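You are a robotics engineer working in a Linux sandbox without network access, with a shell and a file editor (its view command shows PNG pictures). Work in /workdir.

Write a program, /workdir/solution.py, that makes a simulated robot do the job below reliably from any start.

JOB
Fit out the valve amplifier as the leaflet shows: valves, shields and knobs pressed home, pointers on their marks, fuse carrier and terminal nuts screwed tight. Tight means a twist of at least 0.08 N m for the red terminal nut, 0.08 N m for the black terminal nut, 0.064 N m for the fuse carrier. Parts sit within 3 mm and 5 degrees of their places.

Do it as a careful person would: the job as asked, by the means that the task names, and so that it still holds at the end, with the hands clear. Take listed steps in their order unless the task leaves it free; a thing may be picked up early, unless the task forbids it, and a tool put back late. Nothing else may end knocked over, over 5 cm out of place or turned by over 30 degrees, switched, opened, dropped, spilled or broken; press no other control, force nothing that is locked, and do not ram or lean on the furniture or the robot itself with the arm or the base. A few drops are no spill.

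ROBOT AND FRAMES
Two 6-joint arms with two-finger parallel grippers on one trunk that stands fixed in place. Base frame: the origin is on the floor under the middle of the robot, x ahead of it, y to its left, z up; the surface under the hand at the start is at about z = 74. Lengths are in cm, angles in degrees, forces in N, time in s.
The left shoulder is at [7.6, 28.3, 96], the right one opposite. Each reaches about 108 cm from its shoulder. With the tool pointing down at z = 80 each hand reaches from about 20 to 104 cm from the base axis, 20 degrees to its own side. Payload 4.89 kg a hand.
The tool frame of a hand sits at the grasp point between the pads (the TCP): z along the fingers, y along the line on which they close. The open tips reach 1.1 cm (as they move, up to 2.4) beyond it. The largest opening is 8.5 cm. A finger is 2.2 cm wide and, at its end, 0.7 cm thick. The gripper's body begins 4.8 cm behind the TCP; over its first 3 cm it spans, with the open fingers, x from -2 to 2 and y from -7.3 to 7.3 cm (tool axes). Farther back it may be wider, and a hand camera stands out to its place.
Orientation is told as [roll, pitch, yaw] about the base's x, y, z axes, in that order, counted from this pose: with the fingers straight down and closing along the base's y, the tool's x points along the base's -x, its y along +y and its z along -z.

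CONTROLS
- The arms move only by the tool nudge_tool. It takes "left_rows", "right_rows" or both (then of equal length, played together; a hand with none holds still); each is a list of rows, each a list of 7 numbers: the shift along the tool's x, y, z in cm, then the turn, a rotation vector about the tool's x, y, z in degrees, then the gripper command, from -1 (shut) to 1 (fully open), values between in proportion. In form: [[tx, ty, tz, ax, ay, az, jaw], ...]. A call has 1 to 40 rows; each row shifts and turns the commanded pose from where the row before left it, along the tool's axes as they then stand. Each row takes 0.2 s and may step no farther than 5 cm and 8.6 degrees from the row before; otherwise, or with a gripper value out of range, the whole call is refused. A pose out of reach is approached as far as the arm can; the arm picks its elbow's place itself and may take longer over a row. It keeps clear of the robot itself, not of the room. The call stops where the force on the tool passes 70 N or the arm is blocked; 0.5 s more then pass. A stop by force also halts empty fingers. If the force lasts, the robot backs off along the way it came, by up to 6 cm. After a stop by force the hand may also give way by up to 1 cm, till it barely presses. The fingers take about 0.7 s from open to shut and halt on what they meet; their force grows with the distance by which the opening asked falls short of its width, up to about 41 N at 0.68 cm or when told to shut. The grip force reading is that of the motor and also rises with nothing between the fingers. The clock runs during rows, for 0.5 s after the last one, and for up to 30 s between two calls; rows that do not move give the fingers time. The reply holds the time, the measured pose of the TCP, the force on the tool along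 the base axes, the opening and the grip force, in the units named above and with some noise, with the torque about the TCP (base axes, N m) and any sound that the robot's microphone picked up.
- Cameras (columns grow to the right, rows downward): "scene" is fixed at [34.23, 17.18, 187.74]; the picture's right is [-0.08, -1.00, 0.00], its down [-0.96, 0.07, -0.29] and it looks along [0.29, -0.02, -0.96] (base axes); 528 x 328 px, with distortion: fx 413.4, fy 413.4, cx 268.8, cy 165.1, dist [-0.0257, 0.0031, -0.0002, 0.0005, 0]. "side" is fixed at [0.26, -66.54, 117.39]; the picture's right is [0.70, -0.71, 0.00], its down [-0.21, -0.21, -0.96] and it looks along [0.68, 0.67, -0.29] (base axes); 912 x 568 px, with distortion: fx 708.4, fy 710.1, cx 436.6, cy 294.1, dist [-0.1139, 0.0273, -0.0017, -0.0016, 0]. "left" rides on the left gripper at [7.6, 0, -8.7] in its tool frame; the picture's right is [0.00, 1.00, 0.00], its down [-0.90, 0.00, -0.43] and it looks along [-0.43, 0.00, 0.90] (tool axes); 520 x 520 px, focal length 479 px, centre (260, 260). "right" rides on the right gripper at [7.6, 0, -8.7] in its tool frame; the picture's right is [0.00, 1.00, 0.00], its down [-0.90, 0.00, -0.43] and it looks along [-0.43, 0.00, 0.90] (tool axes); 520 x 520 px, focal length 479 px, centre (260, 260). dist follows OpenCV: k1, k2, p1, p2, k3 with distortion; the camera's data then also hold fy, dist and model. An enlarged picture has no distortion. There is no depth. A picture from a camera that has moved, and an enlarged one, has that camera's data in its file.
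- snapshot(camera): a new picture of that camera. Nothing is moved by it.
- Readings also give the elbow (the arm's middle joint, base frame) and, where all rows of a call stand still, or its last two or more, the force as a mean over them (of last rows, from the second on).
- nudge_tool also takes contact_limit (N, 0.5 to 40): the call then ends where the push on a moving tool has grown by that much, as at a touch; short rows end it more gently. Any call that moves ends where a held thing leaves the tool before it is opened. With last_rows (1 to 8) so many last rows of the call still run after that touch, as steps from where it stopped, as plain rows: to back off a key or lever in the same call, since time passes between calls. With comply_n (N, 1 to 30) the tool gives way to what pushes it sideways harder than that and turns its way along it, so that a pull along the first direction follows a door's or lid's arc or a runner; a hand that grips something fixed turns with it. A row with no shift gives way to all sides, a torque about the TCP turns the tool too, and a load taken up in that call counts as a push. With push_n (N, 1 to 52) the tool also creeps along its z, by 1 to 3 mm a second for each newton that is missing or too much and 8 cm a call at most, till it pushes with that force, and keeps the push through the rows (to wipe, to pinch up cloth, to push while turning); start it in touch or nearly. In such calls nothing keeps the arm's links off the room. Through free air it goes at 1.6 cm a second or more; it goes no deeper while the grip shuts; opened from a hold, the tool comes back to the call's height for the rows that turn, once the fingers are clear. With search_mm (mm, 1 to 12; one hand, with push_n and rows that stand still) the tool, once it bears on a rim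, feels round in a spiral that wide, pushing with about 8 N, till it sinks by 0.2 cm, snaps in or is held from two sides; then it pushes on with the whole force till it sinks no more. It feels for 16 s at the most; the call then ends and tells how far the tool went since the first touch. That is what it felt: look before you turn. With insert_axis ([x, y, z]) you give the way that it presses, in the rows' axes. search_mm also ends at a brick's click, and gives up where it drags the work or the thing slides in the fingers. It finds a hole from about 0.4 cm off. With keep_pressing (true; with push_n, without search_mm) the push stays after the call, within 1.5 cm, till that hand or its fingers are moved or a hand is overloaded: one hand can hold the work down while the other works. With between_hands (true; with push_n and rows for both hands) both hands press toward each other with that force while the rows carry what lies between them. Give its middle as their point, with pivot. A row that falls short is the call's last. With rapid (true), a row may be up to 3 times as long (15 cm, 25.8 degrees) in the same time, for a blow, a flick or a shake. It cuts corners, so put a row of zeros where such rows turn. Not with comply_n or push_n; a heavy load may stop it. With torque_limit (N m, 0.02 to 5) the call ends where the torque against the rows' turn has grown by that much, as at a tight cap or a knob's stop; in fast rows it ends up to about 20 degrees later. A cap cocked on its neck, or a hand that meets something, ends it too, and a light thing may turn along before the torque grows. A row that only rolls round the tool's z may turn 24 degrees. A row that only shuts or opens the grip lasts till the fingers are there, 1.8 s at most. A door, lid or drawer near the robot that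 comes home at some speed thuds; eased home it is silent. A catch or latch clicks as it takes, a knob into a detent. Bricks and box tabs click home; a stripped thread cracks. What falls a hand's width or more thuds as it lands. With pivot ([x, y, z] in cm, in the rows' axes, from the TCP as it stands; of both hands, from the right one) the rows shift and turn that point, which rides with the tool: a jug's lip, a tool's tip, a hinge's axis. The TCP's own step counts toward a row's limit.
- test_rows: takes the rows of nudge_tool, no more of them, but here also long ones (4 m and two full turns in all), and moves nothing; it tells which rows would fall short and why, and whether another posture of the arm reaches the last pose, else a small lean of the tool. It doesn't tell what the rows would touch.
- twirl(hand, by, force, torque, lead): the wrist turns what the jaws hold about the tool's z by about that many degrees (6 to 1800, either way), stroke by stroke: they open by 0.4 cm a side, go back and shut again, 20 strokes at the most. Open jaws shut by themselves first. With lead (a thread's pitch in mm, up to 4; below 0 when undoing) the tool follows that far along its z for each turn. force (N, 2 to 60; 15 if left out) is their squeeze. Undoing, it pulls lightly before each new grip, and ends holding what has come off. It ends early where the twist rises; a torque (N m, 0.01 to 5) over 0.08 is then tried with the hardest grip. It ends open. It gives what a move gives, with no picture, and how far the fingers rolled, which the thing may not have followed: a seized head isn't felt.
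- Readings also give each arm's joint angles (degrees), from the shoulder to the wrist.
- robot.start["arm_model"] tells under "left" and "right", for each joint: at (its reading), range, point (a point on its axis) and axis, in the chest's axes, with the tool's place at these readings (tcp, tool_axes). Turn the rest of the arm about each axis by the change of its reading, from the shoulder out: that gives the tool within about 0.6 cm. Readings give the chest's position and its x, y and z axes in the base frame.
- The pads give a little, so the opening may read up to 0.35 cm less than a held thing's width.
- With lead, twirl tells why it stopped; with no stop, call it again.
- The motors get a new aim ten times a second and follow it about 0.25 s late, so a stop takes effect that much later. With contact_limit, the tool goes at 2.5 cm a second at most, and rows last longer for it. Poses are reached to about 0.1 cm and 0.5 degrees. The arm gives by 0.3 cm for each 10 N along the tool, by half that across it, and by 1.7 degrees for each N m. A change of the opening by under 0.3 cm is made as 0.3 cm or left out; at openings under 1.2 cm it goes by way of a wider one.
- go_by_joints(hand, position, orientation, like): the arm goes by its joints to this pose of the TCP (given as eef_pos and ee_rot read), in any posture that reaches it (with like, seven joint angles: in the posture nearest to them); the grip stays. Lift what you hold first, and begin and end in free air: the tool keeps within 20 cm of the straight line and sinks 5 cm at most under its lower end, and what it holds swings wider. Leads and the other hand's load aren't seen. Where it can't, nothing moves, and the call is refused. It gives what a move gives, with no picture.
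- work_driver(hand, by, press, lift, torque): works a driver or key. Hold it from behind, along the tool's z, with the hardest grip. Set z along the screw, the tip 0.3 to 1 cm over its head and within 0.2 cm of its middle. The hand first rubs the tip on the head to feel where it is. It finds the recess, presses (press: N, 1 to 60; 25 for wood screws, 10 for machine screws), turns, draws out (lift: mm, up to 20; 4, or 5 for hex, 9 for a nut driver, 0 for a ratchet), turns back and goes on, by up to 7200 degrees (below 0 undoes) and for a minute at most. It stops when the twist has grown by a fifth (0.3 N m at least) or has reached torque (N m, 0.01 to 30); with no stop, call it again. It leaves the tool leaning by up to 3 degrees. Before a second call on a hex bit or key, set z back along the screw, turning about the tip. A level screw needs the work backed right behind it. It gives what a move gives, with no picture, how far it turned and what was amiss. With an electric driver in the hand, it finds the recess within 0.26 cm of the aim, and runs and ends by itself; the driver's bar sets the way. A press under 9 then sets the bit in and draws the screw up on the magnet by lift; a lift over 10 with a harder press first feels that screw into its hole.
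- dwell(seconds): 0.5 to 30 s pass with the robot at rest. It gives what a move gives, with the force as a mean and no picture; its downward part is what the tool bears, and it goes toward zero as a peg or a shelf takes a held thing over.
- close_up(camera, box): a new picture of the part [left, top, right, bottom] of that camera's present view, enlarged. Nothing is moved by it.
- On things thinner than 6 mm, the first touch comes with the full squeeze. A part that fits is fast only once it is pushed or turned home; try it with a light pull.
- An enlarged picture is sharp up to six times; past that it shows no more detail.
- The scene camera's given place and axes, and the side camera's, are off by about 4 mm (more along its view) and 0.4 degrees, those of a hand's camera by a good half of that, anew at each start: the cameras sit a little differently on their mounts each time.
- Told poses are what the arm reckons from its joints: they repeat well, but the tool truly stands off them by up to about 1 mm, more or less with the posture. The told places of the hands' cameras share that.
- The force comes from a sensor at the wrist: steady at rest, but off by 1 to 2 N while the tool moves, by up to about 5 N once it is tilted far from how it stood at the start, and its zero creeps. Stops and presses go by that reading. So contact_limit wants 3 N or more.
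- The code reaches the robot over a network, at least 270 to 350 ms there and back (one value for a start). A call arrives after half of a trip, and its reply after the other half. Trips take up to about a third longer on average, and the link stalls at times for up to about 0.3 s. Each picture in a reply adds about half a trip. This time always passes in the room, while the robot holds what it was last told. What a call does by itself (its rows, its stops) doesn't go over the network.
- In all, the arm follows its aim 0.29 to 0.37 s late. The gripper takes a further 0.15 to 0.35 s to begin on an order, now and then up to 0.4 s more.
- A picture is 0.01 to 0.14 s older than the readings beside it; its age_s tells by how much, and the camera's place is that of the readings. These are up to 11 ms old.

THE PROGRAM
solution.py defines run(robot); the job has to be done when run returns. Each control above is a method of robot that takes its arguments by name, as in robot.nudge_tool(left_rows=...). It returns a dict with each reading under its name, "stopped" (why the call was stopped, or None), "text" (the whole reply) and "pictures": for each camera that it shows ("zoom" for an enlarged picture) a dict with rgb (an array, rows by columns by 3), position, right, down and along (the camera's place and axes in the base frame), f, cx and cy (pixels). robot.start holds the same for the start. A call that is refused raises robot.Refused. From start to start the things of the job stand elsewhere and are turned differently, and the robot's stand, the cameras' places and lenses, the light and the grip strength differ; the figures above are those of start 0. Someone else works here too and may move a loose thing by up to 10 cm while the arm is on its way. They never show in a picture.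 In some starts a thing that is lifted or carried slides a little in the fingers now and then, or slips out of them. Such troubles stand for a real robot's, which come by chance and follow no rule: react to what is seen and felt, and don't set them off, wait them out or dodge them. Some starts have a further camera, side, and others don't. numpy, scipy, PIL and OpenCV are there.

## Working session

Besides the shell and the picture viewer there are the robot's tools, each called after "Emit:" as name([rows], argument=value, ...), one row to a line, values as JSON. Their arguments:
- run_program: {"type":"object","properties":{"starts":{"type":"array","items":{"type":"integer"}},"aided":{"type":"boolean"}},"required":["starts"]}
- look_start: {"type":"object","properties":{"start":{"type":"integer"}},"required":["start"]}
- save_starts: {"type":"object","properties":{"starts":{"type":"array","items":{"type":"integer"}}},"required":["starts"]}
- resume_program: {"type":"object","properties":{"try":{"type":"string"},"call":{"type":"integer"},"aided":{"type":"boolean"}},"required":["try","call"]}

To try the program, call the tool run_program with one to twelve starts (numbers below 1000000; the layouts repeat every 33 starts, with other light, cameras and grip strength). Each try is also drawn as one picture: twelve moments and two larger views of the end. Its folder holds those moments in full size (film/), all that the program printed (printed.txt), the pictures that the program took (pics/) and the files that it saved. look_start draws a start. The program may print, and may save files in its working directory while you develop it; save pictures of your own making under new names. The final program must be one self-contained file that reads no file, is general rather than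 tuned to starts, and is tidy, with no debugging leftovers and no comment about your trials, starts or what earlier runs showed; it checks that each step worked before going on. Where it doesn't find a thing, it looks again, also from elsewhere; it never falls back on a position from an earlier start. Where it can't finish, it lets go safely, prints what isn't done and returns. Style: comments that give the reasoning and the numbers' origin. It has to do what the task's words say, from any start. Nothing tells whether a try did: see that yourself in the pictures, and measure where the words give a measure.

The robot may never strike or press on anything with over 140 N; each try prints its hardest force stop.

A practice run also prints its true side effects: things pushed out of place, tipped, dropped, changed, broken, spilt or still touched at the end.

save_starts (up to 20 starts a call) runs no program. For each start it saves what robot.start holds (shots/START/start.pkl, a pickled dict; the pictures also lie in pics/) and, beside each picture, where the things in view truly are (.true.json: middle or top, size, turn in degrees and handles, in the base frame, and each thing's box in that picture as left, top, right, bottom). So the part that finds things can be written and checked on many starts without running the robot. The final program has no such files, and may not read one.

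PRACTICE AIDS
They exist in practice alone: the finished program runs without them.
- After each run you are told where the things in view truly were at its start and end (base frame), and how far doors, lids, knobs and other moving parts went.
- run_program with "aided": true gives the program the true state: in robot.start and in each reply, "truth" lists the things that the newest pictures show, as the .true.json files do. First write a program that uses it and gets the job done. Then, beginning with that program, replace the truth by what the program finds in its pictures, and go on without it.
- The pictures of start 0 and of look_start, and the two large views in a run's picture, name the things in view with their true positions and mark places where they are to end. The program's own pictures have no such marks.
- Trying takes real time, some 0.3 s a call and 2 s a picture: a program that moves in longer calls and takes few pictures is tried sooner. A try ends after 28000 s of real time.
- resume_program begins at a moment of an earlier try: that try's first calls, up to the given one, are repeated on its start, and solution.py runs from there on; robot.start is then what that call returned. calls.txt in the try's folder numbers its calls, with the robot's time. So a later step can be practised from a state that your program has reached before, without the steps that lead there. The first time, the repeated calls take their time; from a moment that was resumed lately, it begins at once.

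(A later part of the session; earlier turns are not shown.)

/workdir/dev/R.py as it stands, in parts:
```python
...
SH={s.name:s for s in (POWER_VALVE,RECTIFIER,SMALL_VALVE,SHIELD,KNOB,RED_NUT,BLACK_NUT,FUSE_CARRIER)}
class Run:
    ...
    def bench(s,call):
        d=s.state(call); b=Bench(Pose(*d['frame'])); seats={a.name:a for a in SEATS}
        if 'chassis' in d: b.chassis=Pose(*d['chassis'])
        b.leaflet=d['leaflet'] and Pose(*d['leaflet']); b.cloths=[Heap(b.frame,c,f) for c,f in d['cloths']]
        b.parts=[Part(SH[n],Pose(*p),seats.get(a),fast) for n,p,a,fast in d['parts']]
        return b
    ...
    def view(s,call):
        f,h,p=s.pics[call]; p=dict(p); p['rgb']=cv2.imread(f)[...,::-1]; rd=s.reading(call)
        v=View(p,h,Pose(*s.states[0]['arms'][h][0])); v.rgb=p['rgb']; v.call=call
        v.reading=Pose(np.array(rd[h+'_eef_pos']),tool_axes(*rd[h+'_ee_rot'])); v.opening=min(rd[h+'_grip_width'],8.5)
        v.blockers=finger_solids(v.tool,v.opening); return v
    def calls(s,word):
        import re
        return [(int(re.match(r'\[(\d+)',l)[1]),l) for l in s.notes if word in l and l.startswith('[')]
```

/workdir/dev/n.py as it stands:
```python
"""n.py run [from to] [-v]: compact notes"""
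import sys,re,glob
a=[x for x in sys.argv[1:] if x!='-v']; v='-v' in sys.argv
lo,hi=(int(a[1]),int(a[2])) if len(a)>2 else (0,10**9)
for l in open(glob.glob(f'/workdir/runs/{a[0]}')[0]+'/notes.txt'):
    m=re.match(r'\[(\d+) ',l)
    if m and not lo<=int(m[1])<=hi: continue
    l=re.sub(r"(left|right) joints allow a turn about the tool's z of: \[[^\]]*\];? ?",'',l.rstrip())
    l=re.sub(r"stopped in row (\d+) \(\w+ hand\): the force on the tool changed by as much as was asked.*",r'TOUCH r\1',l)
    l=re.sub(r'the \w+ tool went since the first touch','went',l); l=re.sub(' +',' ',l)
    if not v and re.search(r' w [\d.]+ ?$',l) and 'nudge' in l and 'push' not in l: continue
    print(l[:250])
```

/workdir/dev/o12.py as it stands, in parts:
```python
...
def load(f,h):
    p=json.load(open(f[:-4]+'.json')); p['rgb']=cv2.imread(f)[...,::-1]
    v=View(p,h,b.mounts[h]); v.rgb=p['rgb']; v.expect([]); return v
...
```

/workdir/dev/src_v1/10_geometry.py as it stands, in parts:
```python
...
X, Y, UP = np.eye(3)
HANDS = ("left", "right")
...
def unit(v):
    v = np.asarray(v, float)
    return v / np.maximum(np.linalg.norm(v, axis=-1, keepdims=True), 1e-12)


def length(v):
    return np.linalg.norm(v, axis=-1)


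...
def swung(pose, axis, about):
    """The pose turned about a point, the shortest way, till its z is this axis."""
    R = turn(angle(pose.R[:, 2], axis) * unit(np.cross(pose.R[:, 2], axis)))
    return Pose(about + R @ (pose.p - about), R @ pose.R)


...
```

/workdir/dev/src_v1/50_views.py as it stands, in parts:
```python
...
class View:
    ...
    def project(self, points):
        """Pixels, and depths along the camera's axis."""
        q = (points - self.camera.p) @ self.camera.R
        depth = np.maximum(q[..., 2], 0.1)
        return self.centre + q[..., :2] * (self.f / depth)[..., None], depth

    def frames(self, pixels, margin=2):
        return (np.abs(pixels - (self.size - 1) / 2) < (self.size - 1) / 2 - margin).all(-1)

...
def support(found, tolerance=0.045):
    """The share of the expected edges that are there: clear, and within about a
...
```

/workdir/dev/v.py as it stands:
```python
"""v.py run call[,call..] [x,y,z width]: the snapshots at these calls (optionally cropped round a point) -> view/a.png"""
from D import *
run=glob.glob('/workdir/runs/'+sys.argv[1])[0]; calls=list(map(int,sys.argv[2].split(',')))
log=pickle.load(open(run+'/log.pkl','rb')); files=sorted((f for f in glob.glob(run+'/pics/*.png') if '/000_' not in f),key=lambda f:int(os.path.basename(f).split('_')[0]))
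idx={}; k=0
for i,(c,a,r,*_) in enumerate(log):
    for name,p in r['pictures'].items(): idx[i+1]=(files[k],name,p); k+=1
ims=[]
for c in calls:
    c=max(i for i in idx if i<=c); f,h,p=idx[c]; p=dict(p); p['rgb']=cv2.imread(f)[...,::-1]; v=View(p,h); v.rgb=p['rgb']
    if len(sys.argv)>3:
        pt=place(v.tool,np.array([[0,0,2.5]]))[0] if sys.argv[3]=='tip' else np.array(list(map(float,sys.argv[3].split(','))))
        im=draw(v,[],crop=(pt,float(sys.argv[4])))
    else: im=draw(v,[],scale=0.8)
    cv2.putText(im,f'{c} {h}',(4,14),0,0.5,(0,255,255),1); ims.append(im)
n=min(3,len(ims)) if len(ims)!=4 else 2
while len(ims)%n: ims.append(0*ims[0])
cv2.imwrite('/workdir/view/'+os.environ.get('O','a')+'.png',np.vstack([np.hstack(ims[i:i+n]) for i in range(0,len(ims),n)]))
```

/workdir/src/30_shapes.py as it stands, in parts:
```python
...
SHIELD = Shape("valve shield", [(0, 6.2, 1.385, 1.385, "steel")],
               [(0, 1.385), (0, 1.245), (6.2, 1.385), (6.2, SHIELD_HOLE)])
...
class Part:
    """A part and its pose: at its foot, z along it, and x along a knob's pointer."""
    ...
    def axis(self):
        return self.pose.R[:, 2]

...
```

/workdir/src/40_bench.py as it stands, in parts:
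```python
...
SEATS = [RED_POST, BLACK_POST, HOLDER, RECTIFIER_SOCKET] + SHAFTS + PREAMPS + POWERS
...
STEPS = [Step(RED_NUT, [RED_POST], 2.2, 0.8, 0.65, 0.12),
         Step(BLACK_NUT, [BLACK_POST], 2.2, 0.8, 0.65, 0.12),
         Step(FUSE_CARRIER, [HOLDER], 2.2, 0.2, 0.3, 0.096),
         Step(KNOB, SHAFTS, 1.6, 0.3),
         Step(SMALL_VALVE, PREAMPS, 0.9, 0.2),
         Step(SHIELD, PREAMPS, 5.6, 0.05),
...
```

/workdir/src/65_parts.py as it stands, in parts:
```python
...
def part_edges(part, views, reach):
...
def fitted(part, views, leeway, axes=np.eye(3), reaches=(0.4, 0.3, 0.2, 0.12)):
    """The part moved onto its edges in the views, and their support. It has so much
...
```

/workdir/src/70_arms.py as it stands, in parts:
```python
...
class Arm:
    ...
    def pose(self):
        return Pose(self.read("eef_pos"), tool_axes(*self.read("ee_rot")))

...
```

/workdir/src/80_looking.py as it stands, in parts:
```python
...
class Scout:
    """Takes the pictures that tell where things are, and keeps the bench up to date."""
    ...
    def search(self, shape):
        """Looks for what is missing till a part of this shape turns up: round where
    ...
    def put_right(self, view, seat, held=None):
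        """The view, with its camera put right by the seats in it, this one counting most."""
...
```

```bash
cd /workdir; python dev/n.py 015_start51 84 125 | cut -c1-170; echo ...; python dev/n.py 015_start51 295 420 | cut -c1-200 | head -50; python dev/n.py 015_start51 420 1200 | grep -E "TROUBLE|==|SKIP" | cut -c1-120 | head -20
```

```text
[84 t552] . nudge l [64.9 36.57 82.67] F [-0.9 0. -2.4] w 8.51 left hand out of reach, approached as far as the arm can: row 1 (row 1: the arm would meet the robot's body
[84 t552] TROUBLE the left arm fell short of where it was sent
[85 t554] . nudge l [64.91 36.57 82.68] F [-1. 0.2 -2.3] w 8.51 left hand out of reach, approached as far as the arm can: row 1 (row 1: the arm would meet the robot's bod
[87 t555] . nudge l [64.91 36.57 82.68] F [-1.1 -0.2 -2.2] w 8.51 left hand out of reach, approached as far as the arm can: row 1 (row 1: the arm would meet the robot's b
[87 t555] TROUBLE the left arm fell short of where it was sent
[88 t556] . nudge l [64.91 36.57 82.68] F [-0.8 0. -2.1] w 8.51 left hand out of reach, approached as far as the arm can: row 1 (row 1: the arm would meet the robot's bod
[90 t558] . nudge l [64.91 36.57 82.68] F [-1. -0.2 -2. ] w 8.51 left hand out of reach, approached as far as the arm can: row 1 (row 1: the arm would meet the robot's bo
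[90 t558] TROUBLE the left arm fell short of where it was sent
[91 t560] . nudge l [64.91 36.57 82.68] F [-0.7 -0.1 -2.2] w 8.51 left hand out of reach, approached as far as the arm can: row 1 (row 1: the arm would meet the robot's b
[93 t561] . nudge l [64.91 36.57 82.68] F [-0.7 -0.1 -2.2] w 8.51 left hand out of reach, approached as far as the arm can: row 1 (row 1: the arm would meet the robot's b
[93 t561] TROUBLE the left arm fell short of where it was sent
[94 t562] . nudge l [64.91 36.57 82.68] F [-0.7 -0.1 -2.1] w 8.51 left hand out of reach, approached as far as the arm can: row 1 (row 1: the arm would meet the robot's b
[96 t564] . nudge l [64.91 36.57 82.68] F [-0.6 0. -2.2] w 8.51 left hand out of reach, approached as far as the arm can: row 1 (row 1: the arm would meet the robot's bod
[96 t564] TROUBLE the left arm fell short of where it was sent
[97 t566] . nudge l [64.91 36.57 82.68] F [-0.7 0. -2.2] w 8.51 left hand out of reach, approached as far as the arm can: row 1 (row 1: the arm would meet the robot's bod
[99 t567] . nudge l [64.91 36.57 82.68] F [-0.7 -0.2 -2.1] w 8.51 left hand out of reach, approached as far as the arm can: row 1 (row 1: the arm would meet the robot's b
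[99 t567] TROUBLE the left arm fell short of where it was sent
[100 t568] . nudge l [64.91 36.57 82.68] F [-0.6 -0.1 -2.1] w 8.51 left hand out of reach, approached as far as the arm can: row 1 (row 1: the arm would meet the robot's 
[102 t570] . nudge l [64.91 36.57 82.68] F [-0.6 -0.3 -1.9] w 8.51 left hand out of reach, approached as far as the arm can: row 1 (row 1: the arm would meet the robot's 
[102 t570] TROUBLE the left arm fell short of where it was sent
[103 t572] . nudge l [64.91 36.57 82.68] F [-0.5 -0.3 -1.9] w 8.51 left hand out of reach, approached as far as the arm can: row 1 (row 1: the arm would meet the robot's 
[105 t573] . nudge l [64.91 36.57 82.68] F [-0.4 -0.2 -2.1] w 8.51 left hand out of reach, approached as far as the arm can: row 1 (row 1: the arm would meet the robot's 
[105 t573] TROUBLE the left arm fell short of where it was sent
[105 t573] SKIPPED
[105 t573] == 3 pointer knob -> volume shaft
[110 t585] measured(2) 0.68 pointer knob [ 50.51 -30.43 74.94] ax[-0. 0. 1.] moved 0.15 mark 1.00
[110 t585] plan left slant 0 lean 0 cost 0.1 w 2.47/3.57 straight True
[113 t597] confirm [ 0.09 -0.07 -0. ] 0.0 merit 0.69
[115 t603] take w 2.48 off 0.01 -0.00
[119 t612] in_hand foot [-0.02 -0.01 2.87] d [-0.02 -0.01 0.03] turn [ 0. -0.2 0.1] edges 0.89
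[120 t617] . nudge l [ 71.35 -10.18 83.27] F [-0.3 0. 1.2] w 2.48 TOUCH r17
[121 t624] . nudge l {'push_n': 30} [ 71.34 -10.21 83.15] F [ 0. -0.8 1.2] w 2.44 went: [-0.03, 0.0, -0.11]; heard: snap; stopped in row 8 (left hand): it sank and bears 
[124 t627] on_seat(1) [-0.04 -0. 0.01] tilt 0.2 yaw -0.8 edges 0.83
[124 t627] == 4 pointer knob -> treble shaft
...
[296 t1128] on_seat(2) None
[298 t1133] on_seat(3) None
[304 t1146] find_parts 0 of 1
[341 t1218] find_parts 5 of 6
[379 t1305] find_parts 5 of 6
[417 t1390] find_parts 5 of 6
[455 t1474] TROUBLE the rectifier valve is nowhere to be seen
[607 t1814] TROUBLE the rectifier valve is nowhere to be seen
[759 t2154] TROUBLE the rectifier valve is nowhere to be seen
[911 t2492] TROUBLE the rectifier valve is nowhere to be seen
[1063 t2832] TROUBLE the rectifier valve is nowhere to be seen
[1063 t2832] SKIPPED
[1063 t2832] == 11 power valve -> power socket 1
[1097 t2938] == 12 power valve -> power socket 2
[1115 t2986] == 13 power valve -> power socket 3
[1134 t3040] == 14 power valve -> power socket 4
```

```bash
cd /workdir; python dev/n.py 015_start48 278 470 | grep -v -E "measured|confirm" | cut -c1-220
```

```text
[282 t1176] plan left slant -90 lean 15 cost 0.7 w 3.26/4.36 straight False
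[286 t1190] take w 3.28 off 0.04 -0.00
[290 t1208] . nudge l [47.99 0.21 76.94] F [0.6 1.1 1.7] w 3.28 TOUCH r10
[296 t1222] plan left slant 45 lean 37 cost 1.0 w 2.9/4.00 straight True
[300 t1233] take w 2.88 off 0.02 0.00
[304 t1245] in_hand foot [4.68 0.03 6.37] d [ 0. 0.03 -0.03] turn [-0.4 -0. 0.4] edges 0.64
[305 t1249] . nudge l [76.96 3.14 88.86] F [ 0.8 -1.5 0.9] w 2.88 TOUCH r12
[309 t1258] on_seat(1) [-0. 0.01 0.01] tilt 0.8 yaw 0.0 edges 0.69
[309 t1258] == 12 power valve -> power socket 2
[314 t1268] plan right slant 60 lean 32 cost 1.1 w 2.9/4.00 straight True
[319 t1286] take w 2.88 off 0.01 -0.00
[323 t1295] in_hand foot [4.69 0.02 4.44] d [ 0.04 0.02 -0.02] turn [-0.1 0.5 0.2] edges 0.64
[324 t1300] . nudge r [77.38 -3.39 87.16] F [ 0.5 -2.5 2.4] w 2.88 TOUCH r14
[325 t1317] . nudge r {'push_n': 30} [77.54 -3.46 86.85] F [-0.9 -6. 10.6] w 2.81 went: [0.17, -0.05, -0.31]
[328 t1322] on_seat(1) [ 0.12 -0.01 0.33] tilt 0.1 yaw 0.0 edges 0.46
[334 t1340] . nudge r {'push_n': 49} [77.37 -1.56 92.28] F [-5.9 3. 49.1] w 0.0 heard: snap
[337 t1343] on_seat(1) None
[339 t1346] on_seat(2) [-0.06 -0.11 0.46] tilt 1.2 yaw 0.0 edges 0.49
[341 t1352] on_seat(3) [ 0.12 -0.07 0.05] tilt 0.4 yaw 0.0 edges 0.46
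[341 t1352] == 13 power valve -> power socket 3
[345 t1360] plan right slant 60 lean 31 cost 2.0 w 3.26/4.36 straight True
[349 t1375] take w 3.24 off -0.05 -0.00
[354 t1386] in_hand foot [1.2 0.01 3.18] d [-0.22 0.01 0.28] turn [-0.2 -3.4 0.3] edges 0.70
[356 t1388] in_hand foot [1.18 0.01 3.2 ] d [-0.02 0. 0.02] turn [-0.1 -0.2 0.1] edges 0.69
[357 t1392] . nudge r [77.17 -9.85 84.02] F [ 1.2 -3.2 2.8] w 3.24 TOUCH r11
[361 t1404] on_seat(1) None
[364 t1411] on_seat(2) None
[366 t1415] on_seat(3) None
[370 t1424] plan right slant 90 lean 1 cost 0.8 w 2.9/4.00 straight False
[374 t1436] take w 2.81 off -0.06 -0.00
[378 t1451] . nudge r [53.13 2.13 77.01] F [-0.2 -1. 1.3] w 2.77 TOUCH r9
[385 t1469] plan right slant 45 lean 46 cost 1.0 w 2.9/4.00 straight True
[390 t1487] take w 2.81 off 0.08 0.00
[392 t1496] . nudge r [78.39 -9.04 95.66] F [ 0.2 -3.3 7. ] w 2.77 heard: snap; stops so far: 1, the hardest at 94 N; stopped in row 27 (right hand): the force on the tool passed its limit at 94 N (the readings are from 
[393 t1501] . nudge r [51.47 1.78 81.54] F [1.3 1.6 0.8] w 2.77 stops so far: 1, the hardest at 94 N
[394 t1505] . nudge r [51.41 1.58 77.51] F [2.1 1.9 0.7] w 2.77 stops so far: 1, the hardest at 94 N
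[395 t1508] . nudge r [51.52 1.52 76.96] F [1.2 2. 2.2] w 2.77 stops so far: 1, the hardest at 94 N; TOUCH r8
[396 t1510] . nudge r [51.52 1.51 76.96] F [1.5 1.4 1.1] w 3.96 stops so far: 1, the hardest at 94 N
[397 t1512] . nudge r [51.46 1.49 81.99] F [1.8 1.4 0.6] w 3.96 stops so far: 1, the hardest at 94 N
[398 t1515] . nudge r [ 77.82 -13.03 93.79] F [ 0. -1.6 1.2] w 3.96 stops so far: 1, the hardest at 94 N
[399 t1515] on_seat(1) None
[400 t1519] . nudge r [75.76 -4.99 94.8 ] F [0.4 0. 0.9] w 8.5 stops so far: 1, the hardest at 94 N
[401 t1519] on_seat(2) None
[402 t1524] . nudge r [ 81.24 -11.47 93.73] F [ 0.8 -1.1 1.3] w 8.5 stops so far: 1, the hardest at 94 N
[403 t1524] on_seat(3) None
[404 t1530] . nudge r [ 33.1 -58.11 104.05] F [ 0.1 -1. 1.3] w 8.5 stops so far: 1, the hardest at 94 N
[405 t1535] . nudge l [53.97 4.11 84.89] F [0.4 0.9 0.9] w 8.53 stops so far: 1, the hardest at 94 N
[407 t1540] . nudge l [44.1 -3.25 82.65] F [ 0.2 -2.1 1.1] w 8.53 stops so far: 1, the hardest at 94 N
[408 t1540] plan right slant 45 lean 46 cost 1.0 w 2.9/4.00 straight True
[409 t1546] . nudge l [ 32.94 57.97 103.96] F [ 0.3 -0.3 0.8] w 8.53 stops so far: 1, the hardest at 94 N
[410 t1551] . nudge r [51.78 1.66 81.85] F [2.4 1.3 1.5] w 4.03 stops so far: 1, the hardest at 94 N
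[412 t1556] . nudge r [51.73 1.53 76.82] F [1.3 1.8 1.3] w 4.03 stops so far: 1, the hardest at 94 N
[413 t1558] . nudge r [51.74 1.53 76.83] F [1.5 1.5 1.4] w 2.77 stops so far: 1, the hardest at 94 N
[413 t1558] take w 2.77 off 0.03 0.00
[414 t1560] . nudge r [51.64 1.57 81.82] F [1.7 1.8 0.7] w 2.77 stops so far: 1, the hardest at 94 N
[415 t1566] . nudge r [78.54 -8.99 95.56] F [ 0.2 -1.8 3.5] w 2.77 stops so far: 2, the hardest at 94 N; stopped in row 27 (right hand): the force on the tool passed its limit at 83 N (the readings are from after the sto
[416 t1571] . nudge r [51.48 1.54 81.56] F [1.3 0.9 1. ] w 2.77 stops so far: 2, the hardest at 94 N
[417 t1575] . nudge r [51.44 1.52 77.43] F [1.9 1.9 1.1] w 2.77 stops so far: 2, the hardest at 94 N
[418 t1578] . nudge r [51.5 1.55 77.12] F [1.3 1. 2.1] w 2.77 stops so far: 2, the hardest at 94 N; TOUCH r7
[419 t1579] . nudge r [51.49 1.55 77.12] F [1.6 1. 1.3] w 3.92 stops so far: 2, the hardest at 94 N
[420 t1582] . nudge r [51.52 1.57 82.13] F [1.5 1.3 1. ] w 3.96 stops so far: 2, the hardest at 94 N
[421 t1585] . nudge r [ 77.91 -12.93 93.81] F [ 0.7 -2.5 0.7] w 3.96 stops so far: 2, the hardest at 94 N
[422 t1585] on_seat(1) [ 0.02 0.03 -0. ] tilt 0.4 yaw 0.0 edges 0.62
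[423 t1588] . nudge r [77.17 -7.61 97.72] F [ 0.5 -1.5 1.1] w 8.53 stops so far: 2, the hardest at 94 N
[424 t1590] . nudge r [77.17 -7.62 97.72] F [ 0.4 -1.4 1.3] w 0.0 stops so far: 2, the hardest at 94 N
[426 t1597] . nudge r [77.15 -7.85 92.19] F [-0.3 -0.7 1.9] w 0.0 stops so far: 2, the hardest at 94 N
[427 t1599] . nudge r {'push_n': 49} [77.19 -7.85 92.16] F [-9. -5.3 49.4] w 0.0 stops so far: 2, the hardest at 94 N
[428 t1601] . nudge r [77.19 -7.85 92.17] F [-3.1 -2.2 20.6] w 0.0 stops so far: 2, the hardest at 94 N
[429 t1603] . nudge r [77.21 -7.86 96.14] F [ 0. -1.4 0.9] w 0.0 stops so far: 2, the hardest at 94 N
[430 t1603] on_seat(1) [ 0. -0.02 -0.02] tilt 0.2 yaw 0.0 edges 0.63
[430 t1603] == 14 power valve -> power socket 4
[431 t1609] . nudge r [ 32.96 -57.95 104.22] F [-0.1 -1.7 1.9] w 0.0 stops so far: 2, the hardest at 94 N
[432 t1614] . nudge l [53.89 4.18 85.12] F [1.4 1.5 1.5] w 8.53 stops so far: 2, the hardest at 94 N
[434 t1618] . nudge l [44.05 -3.26 82.82] F [ 0.3 -2.5 2.2] w 8.53 stops so far: 2, the hardest at 94 N
[435 t1618] plan right slant 45 lean 46 cost 1.0 w 2.9/4.00 straight True
[436 t1624] . nudge l [ 33.09 57.92 104.05] F [1. 0.7 0.8] w 8.53 stops so far: 2, the hardest at 94 N
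[437 t1629] . nudge r [51.34 1.62 81.72] F [0.9 1.3 1.2] w 4.0 stops so far: 2, the hardest at 94 N
[439 t1634] . nudge r [51.34 1.45 76.78] F [1.8 1.9 1.1] w 4.0 stops so far: 2, the hardest at 94 N
[440 t1636] . nudge r [51.35 1.45 76.79] F [2. 1.5 1. ] w 2.81 stops so far: 2, the hardest at 94 N
[440 t1636] take w 2.81 off 0.03 0.00
[441 t1639] . nudge r [51.39 1.46 81.8 ] F [ 2.8 1.7 -0.1] w 2.81 stops so far: 2, the hardest at 94 N
[442 t1645] . nudge r [ 78.14 -14.55 89.43] F [ 2.6 -1.5 0.5] w 2.81 stops so far: 2, the hardest at 94 N
[443 t1647] . nudge r [ 78.07 -14.64 88.46] F [ 1.8 -1.5 0.7] w 2.81 stops so far: 2, the hardest at 94 N
[444 t1647] in_hand foot [3.48 0.04 4.9 ] d [ 0.15 0.04 -0.18] turn [-0.2 2.2 0.2] edges 0.60
[445 t1651] . nudge r [ 78.17 -14.82 86.99] F [ 2.2 -3.8 3. ] w 2.77 stops so far: 2, the hardest at 94 N; TOUCH r13
[446 t1655] . nudge r {'push_n': 30} [ 78.22 -14.93 86. ] F [ 2.8 -2.7 2.9] w 2.77 went: [0.05, -0.15, -0.84]; heard: snap; stops so far: 2, the hardest at 94 N; stopped in row 8 (right hand): it sank and bears again, or
[447 t1657] . nudge r [ 78.19 -14.94 85.87] F [ 1.9 -1.5 1.5] w 4.03 stops so far: 2, the hardest at 94 N
[448 t1659] . nudge r [ 78.25 -14.94 90.94] F [ 1.3 -1.4 0.4] w 4.03 stops so far: 2, the hardest at 94 N
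[449 t1659] on_seat(1) [ 0.09 -0.08 -0.02] tilt 0.9 yaw 0.0 edges 0.64
[450 t1662] . nudge r [ 78.26 -14.94 95.95] F [ 1.8 -2. 0.4] w 4.03 stops so far: 2, the hardest at 94 N
[451 t1667] . nudge r [ 32.93 -58.04 103.89] F [ 0. -0.9 2.1] w 4.03 stops so far: 2, the hardest at 94 N
[451 t1667] end real 3015 cpu 58
```

```bash
cd /workdir; python dev/n.py 015_start51 80 86 -v| cut -c1-420; grep -n "^\[84 " runs/015_start51/notes.txt | cut -c1-700;  python dev/n.py 015_start51 251 298 | cut -c1-200; python dev/v.py 015_start51 280,285,294,296,298,300;  O=b python dev/v.py 015_start48 354,356,361,364,366,399
```

```text
[80 t540] on_seat(1) [-0. -0.01 -0.04] tilt 0.3 yaw -0.0 edges 0.82
[80 t540] == 2 fuse carrier -> fuse holder
[82 t550] . nudge l [64.92 36.56 81.92] F [-0.9 0.2 -1.5] w 8.51 left hand out of reach, approached as far as the arm can: row 18 (row 18: the arm would meet the robot's body; short by 0.3 cm and 1.0 degrees)
[84 t552] . nudge l [64.9 36.57 82.67] F [-0.9 0. -2.4] w 8.51 left hand out of reach, approached as far as the arm can: row 1 (row 1: the arm would meet the robot's body; short by 1.1 cm and 0.0 degrees)
[84 t552] TROUBLE the left arm fell short of where it was sent
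[85 t554] . nudge l [64.91 36.57 82.68] F [-1. 0.2 -2.3] w 8.51 left hand out of reach, approached as far as the arm can: row 1 (row 1: the arm would meet the robot's body; short by 0.9 cm and 1.0 degrees)
33:[84 t552]     . nudge l  [64.9  36.57 82.67] F [-0.9  0.  -2.4] w 8.51 left hand out of reach, approached as far as the arm can: row 1 (row 1: the arm would meet the robot's body; short by 1.1 cm and 0.0 degrees)
34:[84 t552] TROUBLE the left arm fell short of where it was sent
[251 t1001] on_seat(1) [ 0.04 0.01 -0.08] tilt 0.8 yaw -0.0 edges 0.72
[251 t1001] == 10 rectifier valve -> rectifier socket
[257 t1020] measured(2) 0.55 rectifier valve [92.48 28.4 76.17] ax[ 0.72 0.68 -0.11] moved 0.09 mark 0.50
[257 t1020] plan left slant -90 lean 6 cost 0.9 w 3.26/4.36 straight False
[260 t1033] confirm [-0.04 0.01 -0.01] 0.2 merit 0.57
[262 t1040] take w 3.27 off -0.02 -0.00
[266 t1055] . nudge l [45.98 -1.34 77.31] F [0.7 0.2 0.8] w 3.27 TOUCH r10
[272 t1065] measured(2) 0.58 rectifier valve [49.21 -0. 75.94] ax[0.92 0.38 0.07] moved 0.19 mark 0.50
[272 t1065] plan left slant 45 lean 41 cost 1.3 w 3.26/4.36 straight True
[274 t1072] confirm [-0.03 -0.02 -0.01] 0.7 merit 0.54
[276 t1079] take w 3.27 off 0.00 0.00
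[280 t1088] in_hand foot [ 1.45 -0.03 2.84] d [ 0.14 -0.03 -0.11] turn [ 0.6 2.1 -0.6] edges 0.65
[281 t1093] . nudge l [76.48 16.75 84.11] F [0.6 0.7 3.2] w 3.27 TOUCH r14
[282 t1100] . nudge l {'push_n': 30} [76.13 17.01 83.34] F [0.7 1.6 4.5] w 3.27 went: [-0.33, 0.25, -0.76]; stopped in row 8 (left hand): it sank and bears again, or is held from two sides; the comman
[285 t1104] on_seat(1) [ 0.08 -0.09 0.51] tilt 2.5 yaw 0.0 edges 0.54
[291 t1121] . nudge l {'push_n': 49} [77.36 15.98 93.47] F [ 2.2 -3.5 48.1] w 0.0 heard: snap
[294 t1124] on_seat(1) None
[296 t1128] on_seat(2) None
[298 t1133] on_seat(3) None
```

View /workdir/view/a.png

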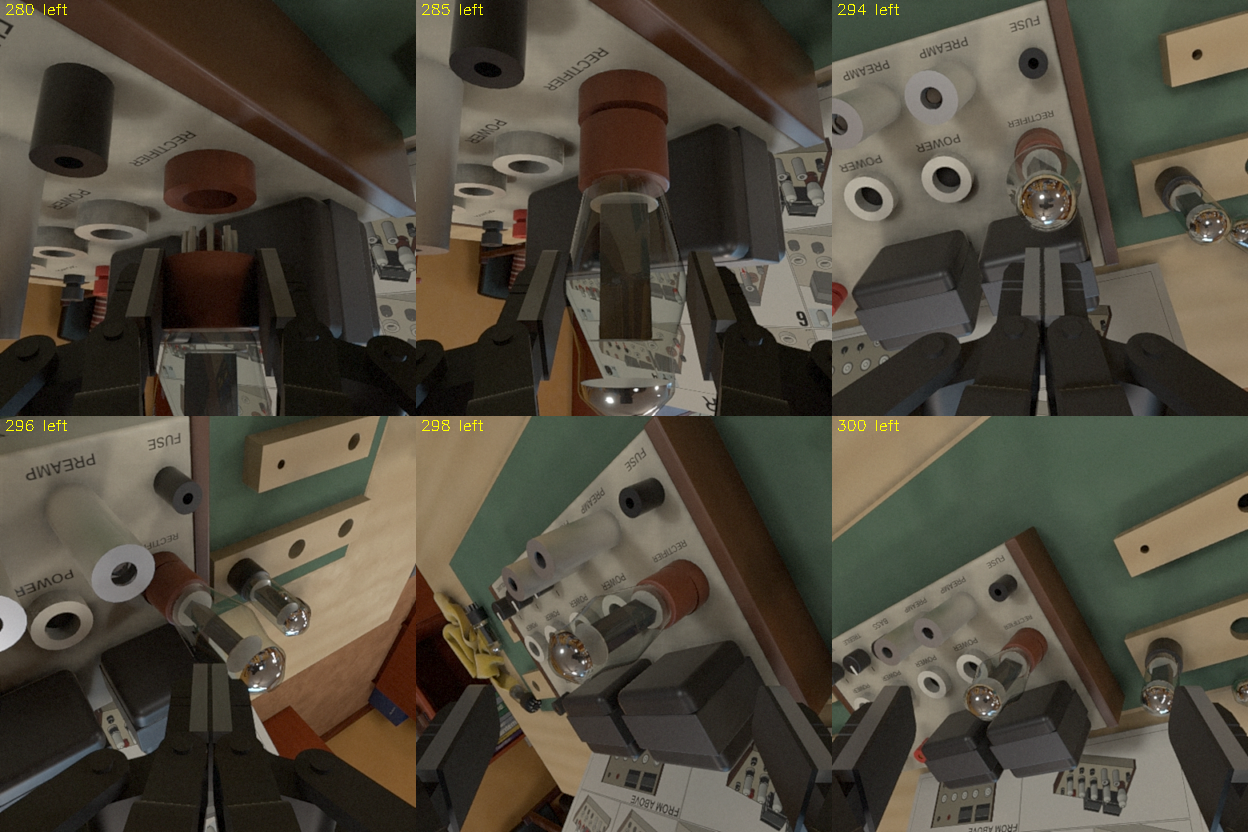

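View /workdir/view/b.png

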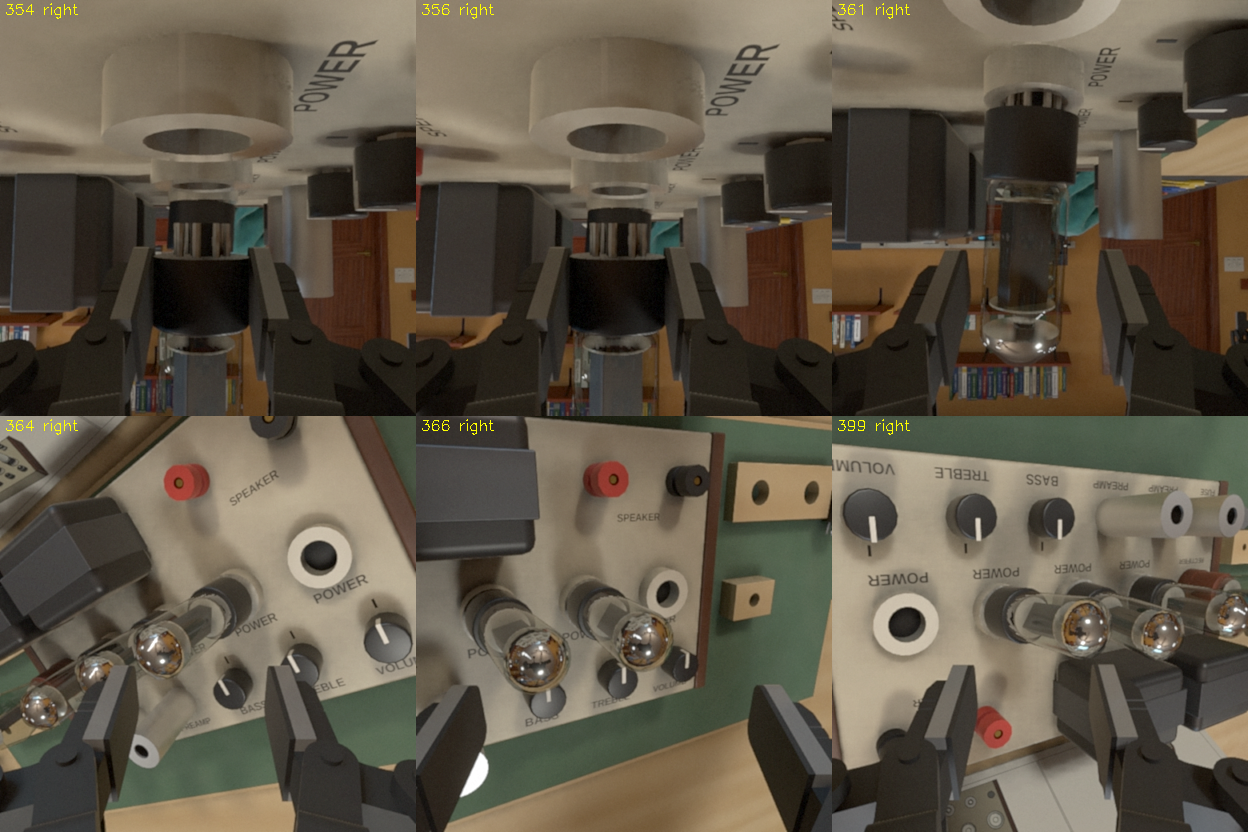

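```bash
cd /workdir; python - <<'E'
import json,glob
f=sorted(glob.glob('shots/18/pics/*scene*.true.json'))[0]
d=json.load(open(f)); print(type(d))
for t in (d if isinstance(d,list) else d.get('things',d)):
    print(str(t)[:260])
E
cat > dev/tilt.py <<'E'
from R import *
import re
# multi-view free fit of seated large valves from the views around on_seat notes
for name in sys.argv[1:]:
    r=Run(name)
    heads=r.calls('== ')
    for k,(c0,l) in enumerate(heads):
        m=re.search(r'== \d+ (.*) -> (.*)',l); shape=SH[m[1]]
        if not shape.large or shape is SHIELD: continue
        seat={a.name:a for a in SEATS}[m[2]]; step=[s for s in STEPS if s.shape is shape][0]
        c1=heads[k+1][0] if k+1<len(heads) else len(r.log)
        b=r.bench(c1); b.parts=[p for p in b.parts if p.seat is not seat]
        sc=Scout(None,b,None); sc.casts=r.states[0]['casts']
        home=b.home(step,seat)
        last=[c for c,l in r.calls('on_seat') if c0<c<=c1]
        if not last: continue
        cs=[c for c in r.pics if c>=last[-1] ]+[c for c in last[-3:-1] if last[-1]-c<6]
        vs=[]
        for c in cs:
            v=r.view(c)
            if v.source in HANDS and length(v.camera.p-home.p)<32 and v.frames(v.project(np.array([home.p+2*UP,home.p+8*UP]))[0]).all():
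                bb=r.bench(c); bb.parts=[p for p in bb.parts if p.seat is not seat]; sc.bench=bb
                vs.append(sc.put_right(v,seat))
        vs=vs[:5]
        if not vs: print(name,seat.name,'no views'); continue
        best=max((fitted(Part(shape,swung(home,unit(UP+np.array([a,bb,0])),home.p+UP)),vs,[0.3,0.3,0.2,.1,.1,.01]) for a in (-.05,0,.05) for bb in (-.05,0,.05)),key=lambda a:a[1])
        p,e=best; e0=support(part_edges(Part(shape,home),vs,0.12))
        sl=[re.search(r'slant (\S+)',l)[1] for c,l in r.calls(' plan ') if c0<=c<=c1 and 'straight True' in l and 'None' not in l]
        pr=any(c0<c<=c1 for c,l in r.calls("'push_n': 49"))
        print(name[-2:],seat.name[:14].ljust(14),'slant',sl[-1:],'press' if pr else '     ',len(vs),'views foot',p.pose.p-home.p,'tilt',np.degrees(p.axis[:2]).round(1),f'edges {e:.2f} at home {e0:.2f}')
E
cd dev; python tilt.py 015_start36 015_start37 015_start38 015_start39 015_start42 015_start43 015_start48 015_start49 015_start51 015_start52 015_start64
```

```text
<class 'dict'>
{'name': 'rectifier valve', 'centre': [92.5, 28.5, 76.2], 'size': [4.2, 4.0, 10.9], 'yaw': 133.0, 'tilt': 96, 'foot_top_z': [73.6, 78.7], 'box': [292, 255, 309, 300]}
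{'name': 'power valve', 'centre': [92.6, 33.6, 76.0], 'size': [3.3, 3.3, 9.7], 'yaw': -49.0, 'tilt': 85, 'foot_top_z': [73.7, 78.3], 'box': [309, 271, 324, 312]}
{'name': 'power valve', 'centre': [84.0, 26.0, 79.9], 'size': [3.3, 3.3, 9.7], 'yaw': -90.0, 'tilt': 0, 'foot_top_z': [75.1, 84.8], 'box': [306, 230, 321, 253]}
{'name': 'power valve', 'centre': [85.8, -37.1, 76.3], 'size': [3.3, 3.3, 9.7], 'yaw': -38.0, 'tilt': 96, 'foot_top_z': [73.7, 78.9], 'box': [154, 127, 169, 148]}
{'name': 'power valve', 'centre': [71.2, -34.7, 76.4], 'size': [3.3, 3.3, 9.7], 'yaw': 79.0, 'tilt': 92, 'foot_top_z': [73.9, 78.8], 'box': [185, 108, 210, 126]}
{'name': 'small valve', 'centre': [74.0, 36.5, 79.0], 'size': [2.1, 2.0, 5.4], 'yaw': -90.0, 'tilt': 0, 'foot_top_z': [76.3, 81.7], 'box': [362, 234, 373, 247]}
{'name': 'valve shield', 'centre': [52.2, 13.5, 75.4], 'size': [2.8, 2.8, 6.2], 'yaw': -58.0, 'tilt': 90, 'foot_top_z': [74.0, 76.8], 'box': [329, 151, 349, 162]}
{'name': 'small valve', 'centre': [74.0, -22.0, 79.0], 'size': [2.1, 2.0, 5.4], 'yaw': -90.0, 'tilt': 0, 'foot_top_z': [76.3, 81.7], 'box': [212, 127, 219, 139]}
{'name': 'valve shield', 'centre': [79.1, -40.4, 75.4], 'size': [2.8, 2.8, 6.2], 'yaw': -75.0, 'tilt': 90, 'foot_top_z': [73.9, 76.9], 'box': [163, 115, 179, 132]}
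{'name': 'pointer knob', 'centre': [59.1, -14.4, 75.7], 'size': [2.5, 2.5, 1.8], 'yaw': -146.0, 'tilt': 0, 'foot_top_z': [74.8, 76.6], 'box': [259, 122, 266, 131]}
{'name': 'pointer knob', 'centre': [62.3, -3.6, 75.7], 'size': [2.5, 2.5, 1.8], 'yaw': 14.0, 'tilt': 0, 'foot_top_z': [74.8, 76.6], 'box': [276, 142, 284, 152]}
{'name': 'pointer knob', 'centre': [50.6, -30.5, 74.9], 'size': [2.5, 2.5, 1.8], 'yaw': 81.0, 'tilt': 0, 'foot_top_z': [74.0, 75.8], 'box': [243, 92, 250, 100]}
{'name': 'red terminal nut', 'centre': [60.5, 30.5, 75.5], 'size': [2.0, 2.0, 1.5], 'yaw': 104.0, 'tilt': 0, 'foot_top_z': [74.8, 76.3], 'box': [368, 198, 375, 205]}
{'name': 'black terminal nut', 'centre': [58.3, 14.5, 75.5], 'size': [2.0, 2.0, 1.5], 'yaw': 1.0, 'tilt': 0, 'foot_top_z': [74.8, 76.3], 'box': [328, 165, 335, 172]}
{'name': 'fuse carrier', 'centre': [66.9, 43.9, 75.1], 'size': [1.8, 1.8, 3.4], 'yaw': 63.0, 'tilt': 96, 'foot_top_z': [74.0, 76.2], 'box': [395, 240, 408, 251]}
{'name': 'amplifier chassis', 'centre': [78.0, 3.0, 80.5], 'size': [34.0, 20.2, 11.4], 'yaw': -90.0, 'tilt': 0, 'foot_top_z': [74.8, 86.2], 'box': [200, 133, 330, 245]}
36 rectifier sock slant ['60']       2 views foot [ 0.06 -0.    0.04] tilt [-0.5  0. ] edges 0.60 at home 0.57
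36 power socket 1 slant ['30']       3 views foot [ 0.04 -0.    0.02] tilt [-1.  -0.2] edges 0.70 at home 0.67
36 power socket 2 slant ['0']       2 views foot [ 0.01 -0.03  0.06] tilt [ 0.2 -0.7] edges 0.67 at home 0.50
36 power socket 3 slant ['60']       2 views foot [-0.07 -0.04  0.01] tilt [0.8 0.1] edges 0.63 at home 0.62
36 power socket 4 slant ['60']       1 views foot [-0.02 -0.04  0.02] tilt [ 1.3 -0.2] edges 0.69 at home 0.54
37 rectifier sock slant ['45']       5 views foot [-0.    0.02  0.03] tilt [0.3 0.3] edges 0.64 at home 0.59
37 power socket 1 slant ['60']       3 views foot [-0.08 -0.02  0.07] tilt [2.4 1.4] edges 0.48 at home 0.41
37 power socket 2 slant ['45']       3 views foot [-0.02 -0.04 -0.04] tilt [0.2 0.3] edges 0.63 at home 0.59
37 power socket 3 slant ['60']       5 views foot [-0.03 -0.01 -0.02] tilt [-0.4  0.5] edges 0.60 at home 0.55
37 power socket 4 slant ['60'] press 1 views foot [-0.09 -0.02 -0.33] tilt [0.4 0.4] edges 0.64 at home 0.55
38 rectifier sock slant ['0']       5 views foot [0.01 0.04 0.01] tilt [-0.  -0.3] edges 0.65 at home 0.64
38 power socket 1 slant ['30']       5 views foot [ 0.02  0.02 -0.02] tilt [0.1 0.4] edges 0.60 at home 0.55
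38 power socket 2 slant ['30']       5 views foot [ 0.05  0.05 -0.03] tilt [-0.4 -0.6] edges 0.53 at home 0.50
38 power socket 3 slant ['45']       3 views foot [ 0.02 -0.03 -0.  ] tilt [ 1.5 -1.4] edges 0.56 at home 0.41
38 power socket 4 slant ['45']       1 views foot [ 0.03 -0.01 -0.09] tilt [-0.2 -0.2] edges 0.69 at home 0.53
39 rectifier sock slant ['60']       4 views foot [ 0.13  0.19 -0.06] tilt [ 0.2 -0.3] edges 0.55 at home 0.51
39 power socket 1 slant ['45']       3 views foot [-0.1  -0.09  0.05] tilt [-0.3 -0.8] edges 0.68 at home 0.60
39 power socket 2 slant ['45']       3 views foot [-0.04 -0.1  -0.01] tilt [-0.   0.7] edges 0.65 at home 0.59
39 power socket 3 slant ['30']       3 views foot [ 0.03 -0.02 -0.01] tilt [0.1 0. ] edges 0.64 at home 0.63
39 power socket 4 slant ['60']       1 views foot [0.11 0.01 0.02] tilt [-0.6 -0.1] edges 0.68 at home 0.69
42 rectifier sock slant ['45']       4 views foot [-0.02  0.06  0.02] tilt [ 0.4 -0.3] edges 0.66 at home 0.60
42 power socket 1 slant ['60']       2 views foot [-0.05 -0.04  0.07] tilt [-1.3 -1.1] edges 0.48 at home 0.38
42 power socket 2 slant ['45']       2 views foot [-0.07 -0.12  0.1 ] tilt [-0.6 -2.2] edges 0.59 at home 0.49
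42 power socket 3 slant ['60']       2 views foot [-0.1  -0.08  0.  ] tilt [ 0.3 -0.6] edges 0.67 at home 0.61
42 power socket 4 slant ['60']       1 views foot [-0.1  -0.03 -0.01] tilt [0.6 0.1] edges 0.76 at home 0.72
43 rectifier sock slant ['45']       5 views foot [0.   0.07 0.02] tilt [ 0.1 -0.4] edges 0.61 at home 0.60
43 power socket 1 slant ['60']       3 views foot [-0.03 -0.01  0.1 ] tilt [-0.5 -1.3] edges 0.61 at home 0.56
43 power socket 2 slant ['45']       3 views foot [-0.07 -0.08  0.1 ] tilt [-1.4 -2.2] edges 0.67 at home 0.49
43 power socket 3 slant ['45']       3 views foot [-0.02 -0.05 -0.02] tilt [-0.7 -0.1] edges 0.68 at home 0.54
43 power socket 4 slant ['30']       1 views foot [-0.16 -0.06  0.07] tilt [-0.4 -0.1] edges 0.68 at home 0.52
48 rectifier sock slant ['0']       5 views foot [0.01 0.02 0.04] tilt [-0.  -0.1] edges 0.51 at home 0.50
48 power socket 1 slant ['45']       5 views foot [-0.01 -0.12  0.06] tilt [0.4 0.4] edges 0.48 at home 0.42
48 power socket 2 slant ['60'] press 5 views foot [-0.01  0.01  0.13] tilt [ 2.6 -2.5] edges 0.41 at home 0.32
48 power socket 3 slant ['45'] press 3 views foot [ 0.02  0.04 -0.08] tilt [-0.1 -0.2] edges 0.63 at home 0.56
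48 power socket 4 slant ['45']       1 views foot [ 0.03 -0.03  0.03] tilt [ 1.2 -2.4] edges 0.71 at home 0.41
49 rectifier sock slant ['60']       4 views foot [-0.    0.05  0.04] tilt [-0.5  0.3] edges 0.64 at home 0.55
49 power socket 1 slant ['45']       3 views foot [-0.04  0.02  0.04] tilt [-1.7 -0.2] edges 0.63 at home 0.49
49 power socket 2 slant ['45']       2 views foot [-0.04 -0.09 -0.  ] tilt [-0.2  0. ] edges 0.66 at home 0.59
49 power socket 3 slant ['60']       1 views foot [-0.01 -0.05 -0.03] tilt [0.5 0.1] edges 0.73 at home 0.61
015_start49 power socket 4 no views
51 rectifier sock slant ['45'] press 5 views foot [ 0.02 -0.03  0.14] tilt [-2.9  3.2] edges 0.65 at home 0.34
51 power socket 1 slant ['0']       5 views foot [-0.07  0.   -0.01] tilt [ 0.5 -0. ] edges 0.58 at home 0.57
51 power socket 2 slant ['45']       5 views foot [-0.06 -0.06  0.11] tilt [-1.  -3.4] edges 0.56 at home 0.46
51 power socket 3 slant ['45']       3 views foot [-0.06 -0.07  0.05] tilt [-0.1 -1.9] edges 0.59 at home 0.49
51 power socket 4 slant ['60']       1 views foot [-0.06 -0.    0.06] tilt [-0.4 -1.2] edges 0.66 at home 0.62
52 rectifier sock slant ['45']       2 views foot [0.02 0.13 0.06] tilt [ 1.5 -0.5] edges 0.61 at home 0.36
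52 power socket 1 slant ['45']       5 views foot [-0.03 -0.08  0.1 ] tilt [0.1 0. ] edges 0.57 at home 0.53
52 power socket 2 slant ['45'] press 5 views foot [-0.04 -0.06  0.01] tilt [ 0.3 -0. ] edges 0.51 at home 0.50
52 power socket 3 slant ['60'] press 5 views foot [-0.08 -0.03 -0.01] tilt [0.6 0.4] edges 0.61 at home 0.59
52 power socket 4 slant ['45'] press 2 views foot [-0.09 -0.03 -0.07] tilt [-2.8 -1.1] edges 0.71 at home 0.40
64 rectifier sock slant ['60']       5 views foot [ 0.26  0.35 -0.06] tilt [-0.9 -1.9] edges 0.51 at home 0.43
64 power socket 1 slant ['45']       5 views foot [ 0.08  0.01 -0.03] tilt [-0.5 -0.3] edges 0.60 at home 0.53
64 power socket 2 slant ['45']       5 views foot [-0.02 -0.03  0.02] tilt [-1.5 -1.5] edges 0.64 at home 0.56
64 power socket 3 slant ['60']       2 views foot [ 0.02  0.02 -0.  ] tilt [-0.8 -1.2] edges 0.73 at home 0.68
64 power socket 4 slant ['45']       1 views foot [-0.01 -0.   -0.07] tilt [-0.7 -1.2] edges 0.74 at home 0.53
```

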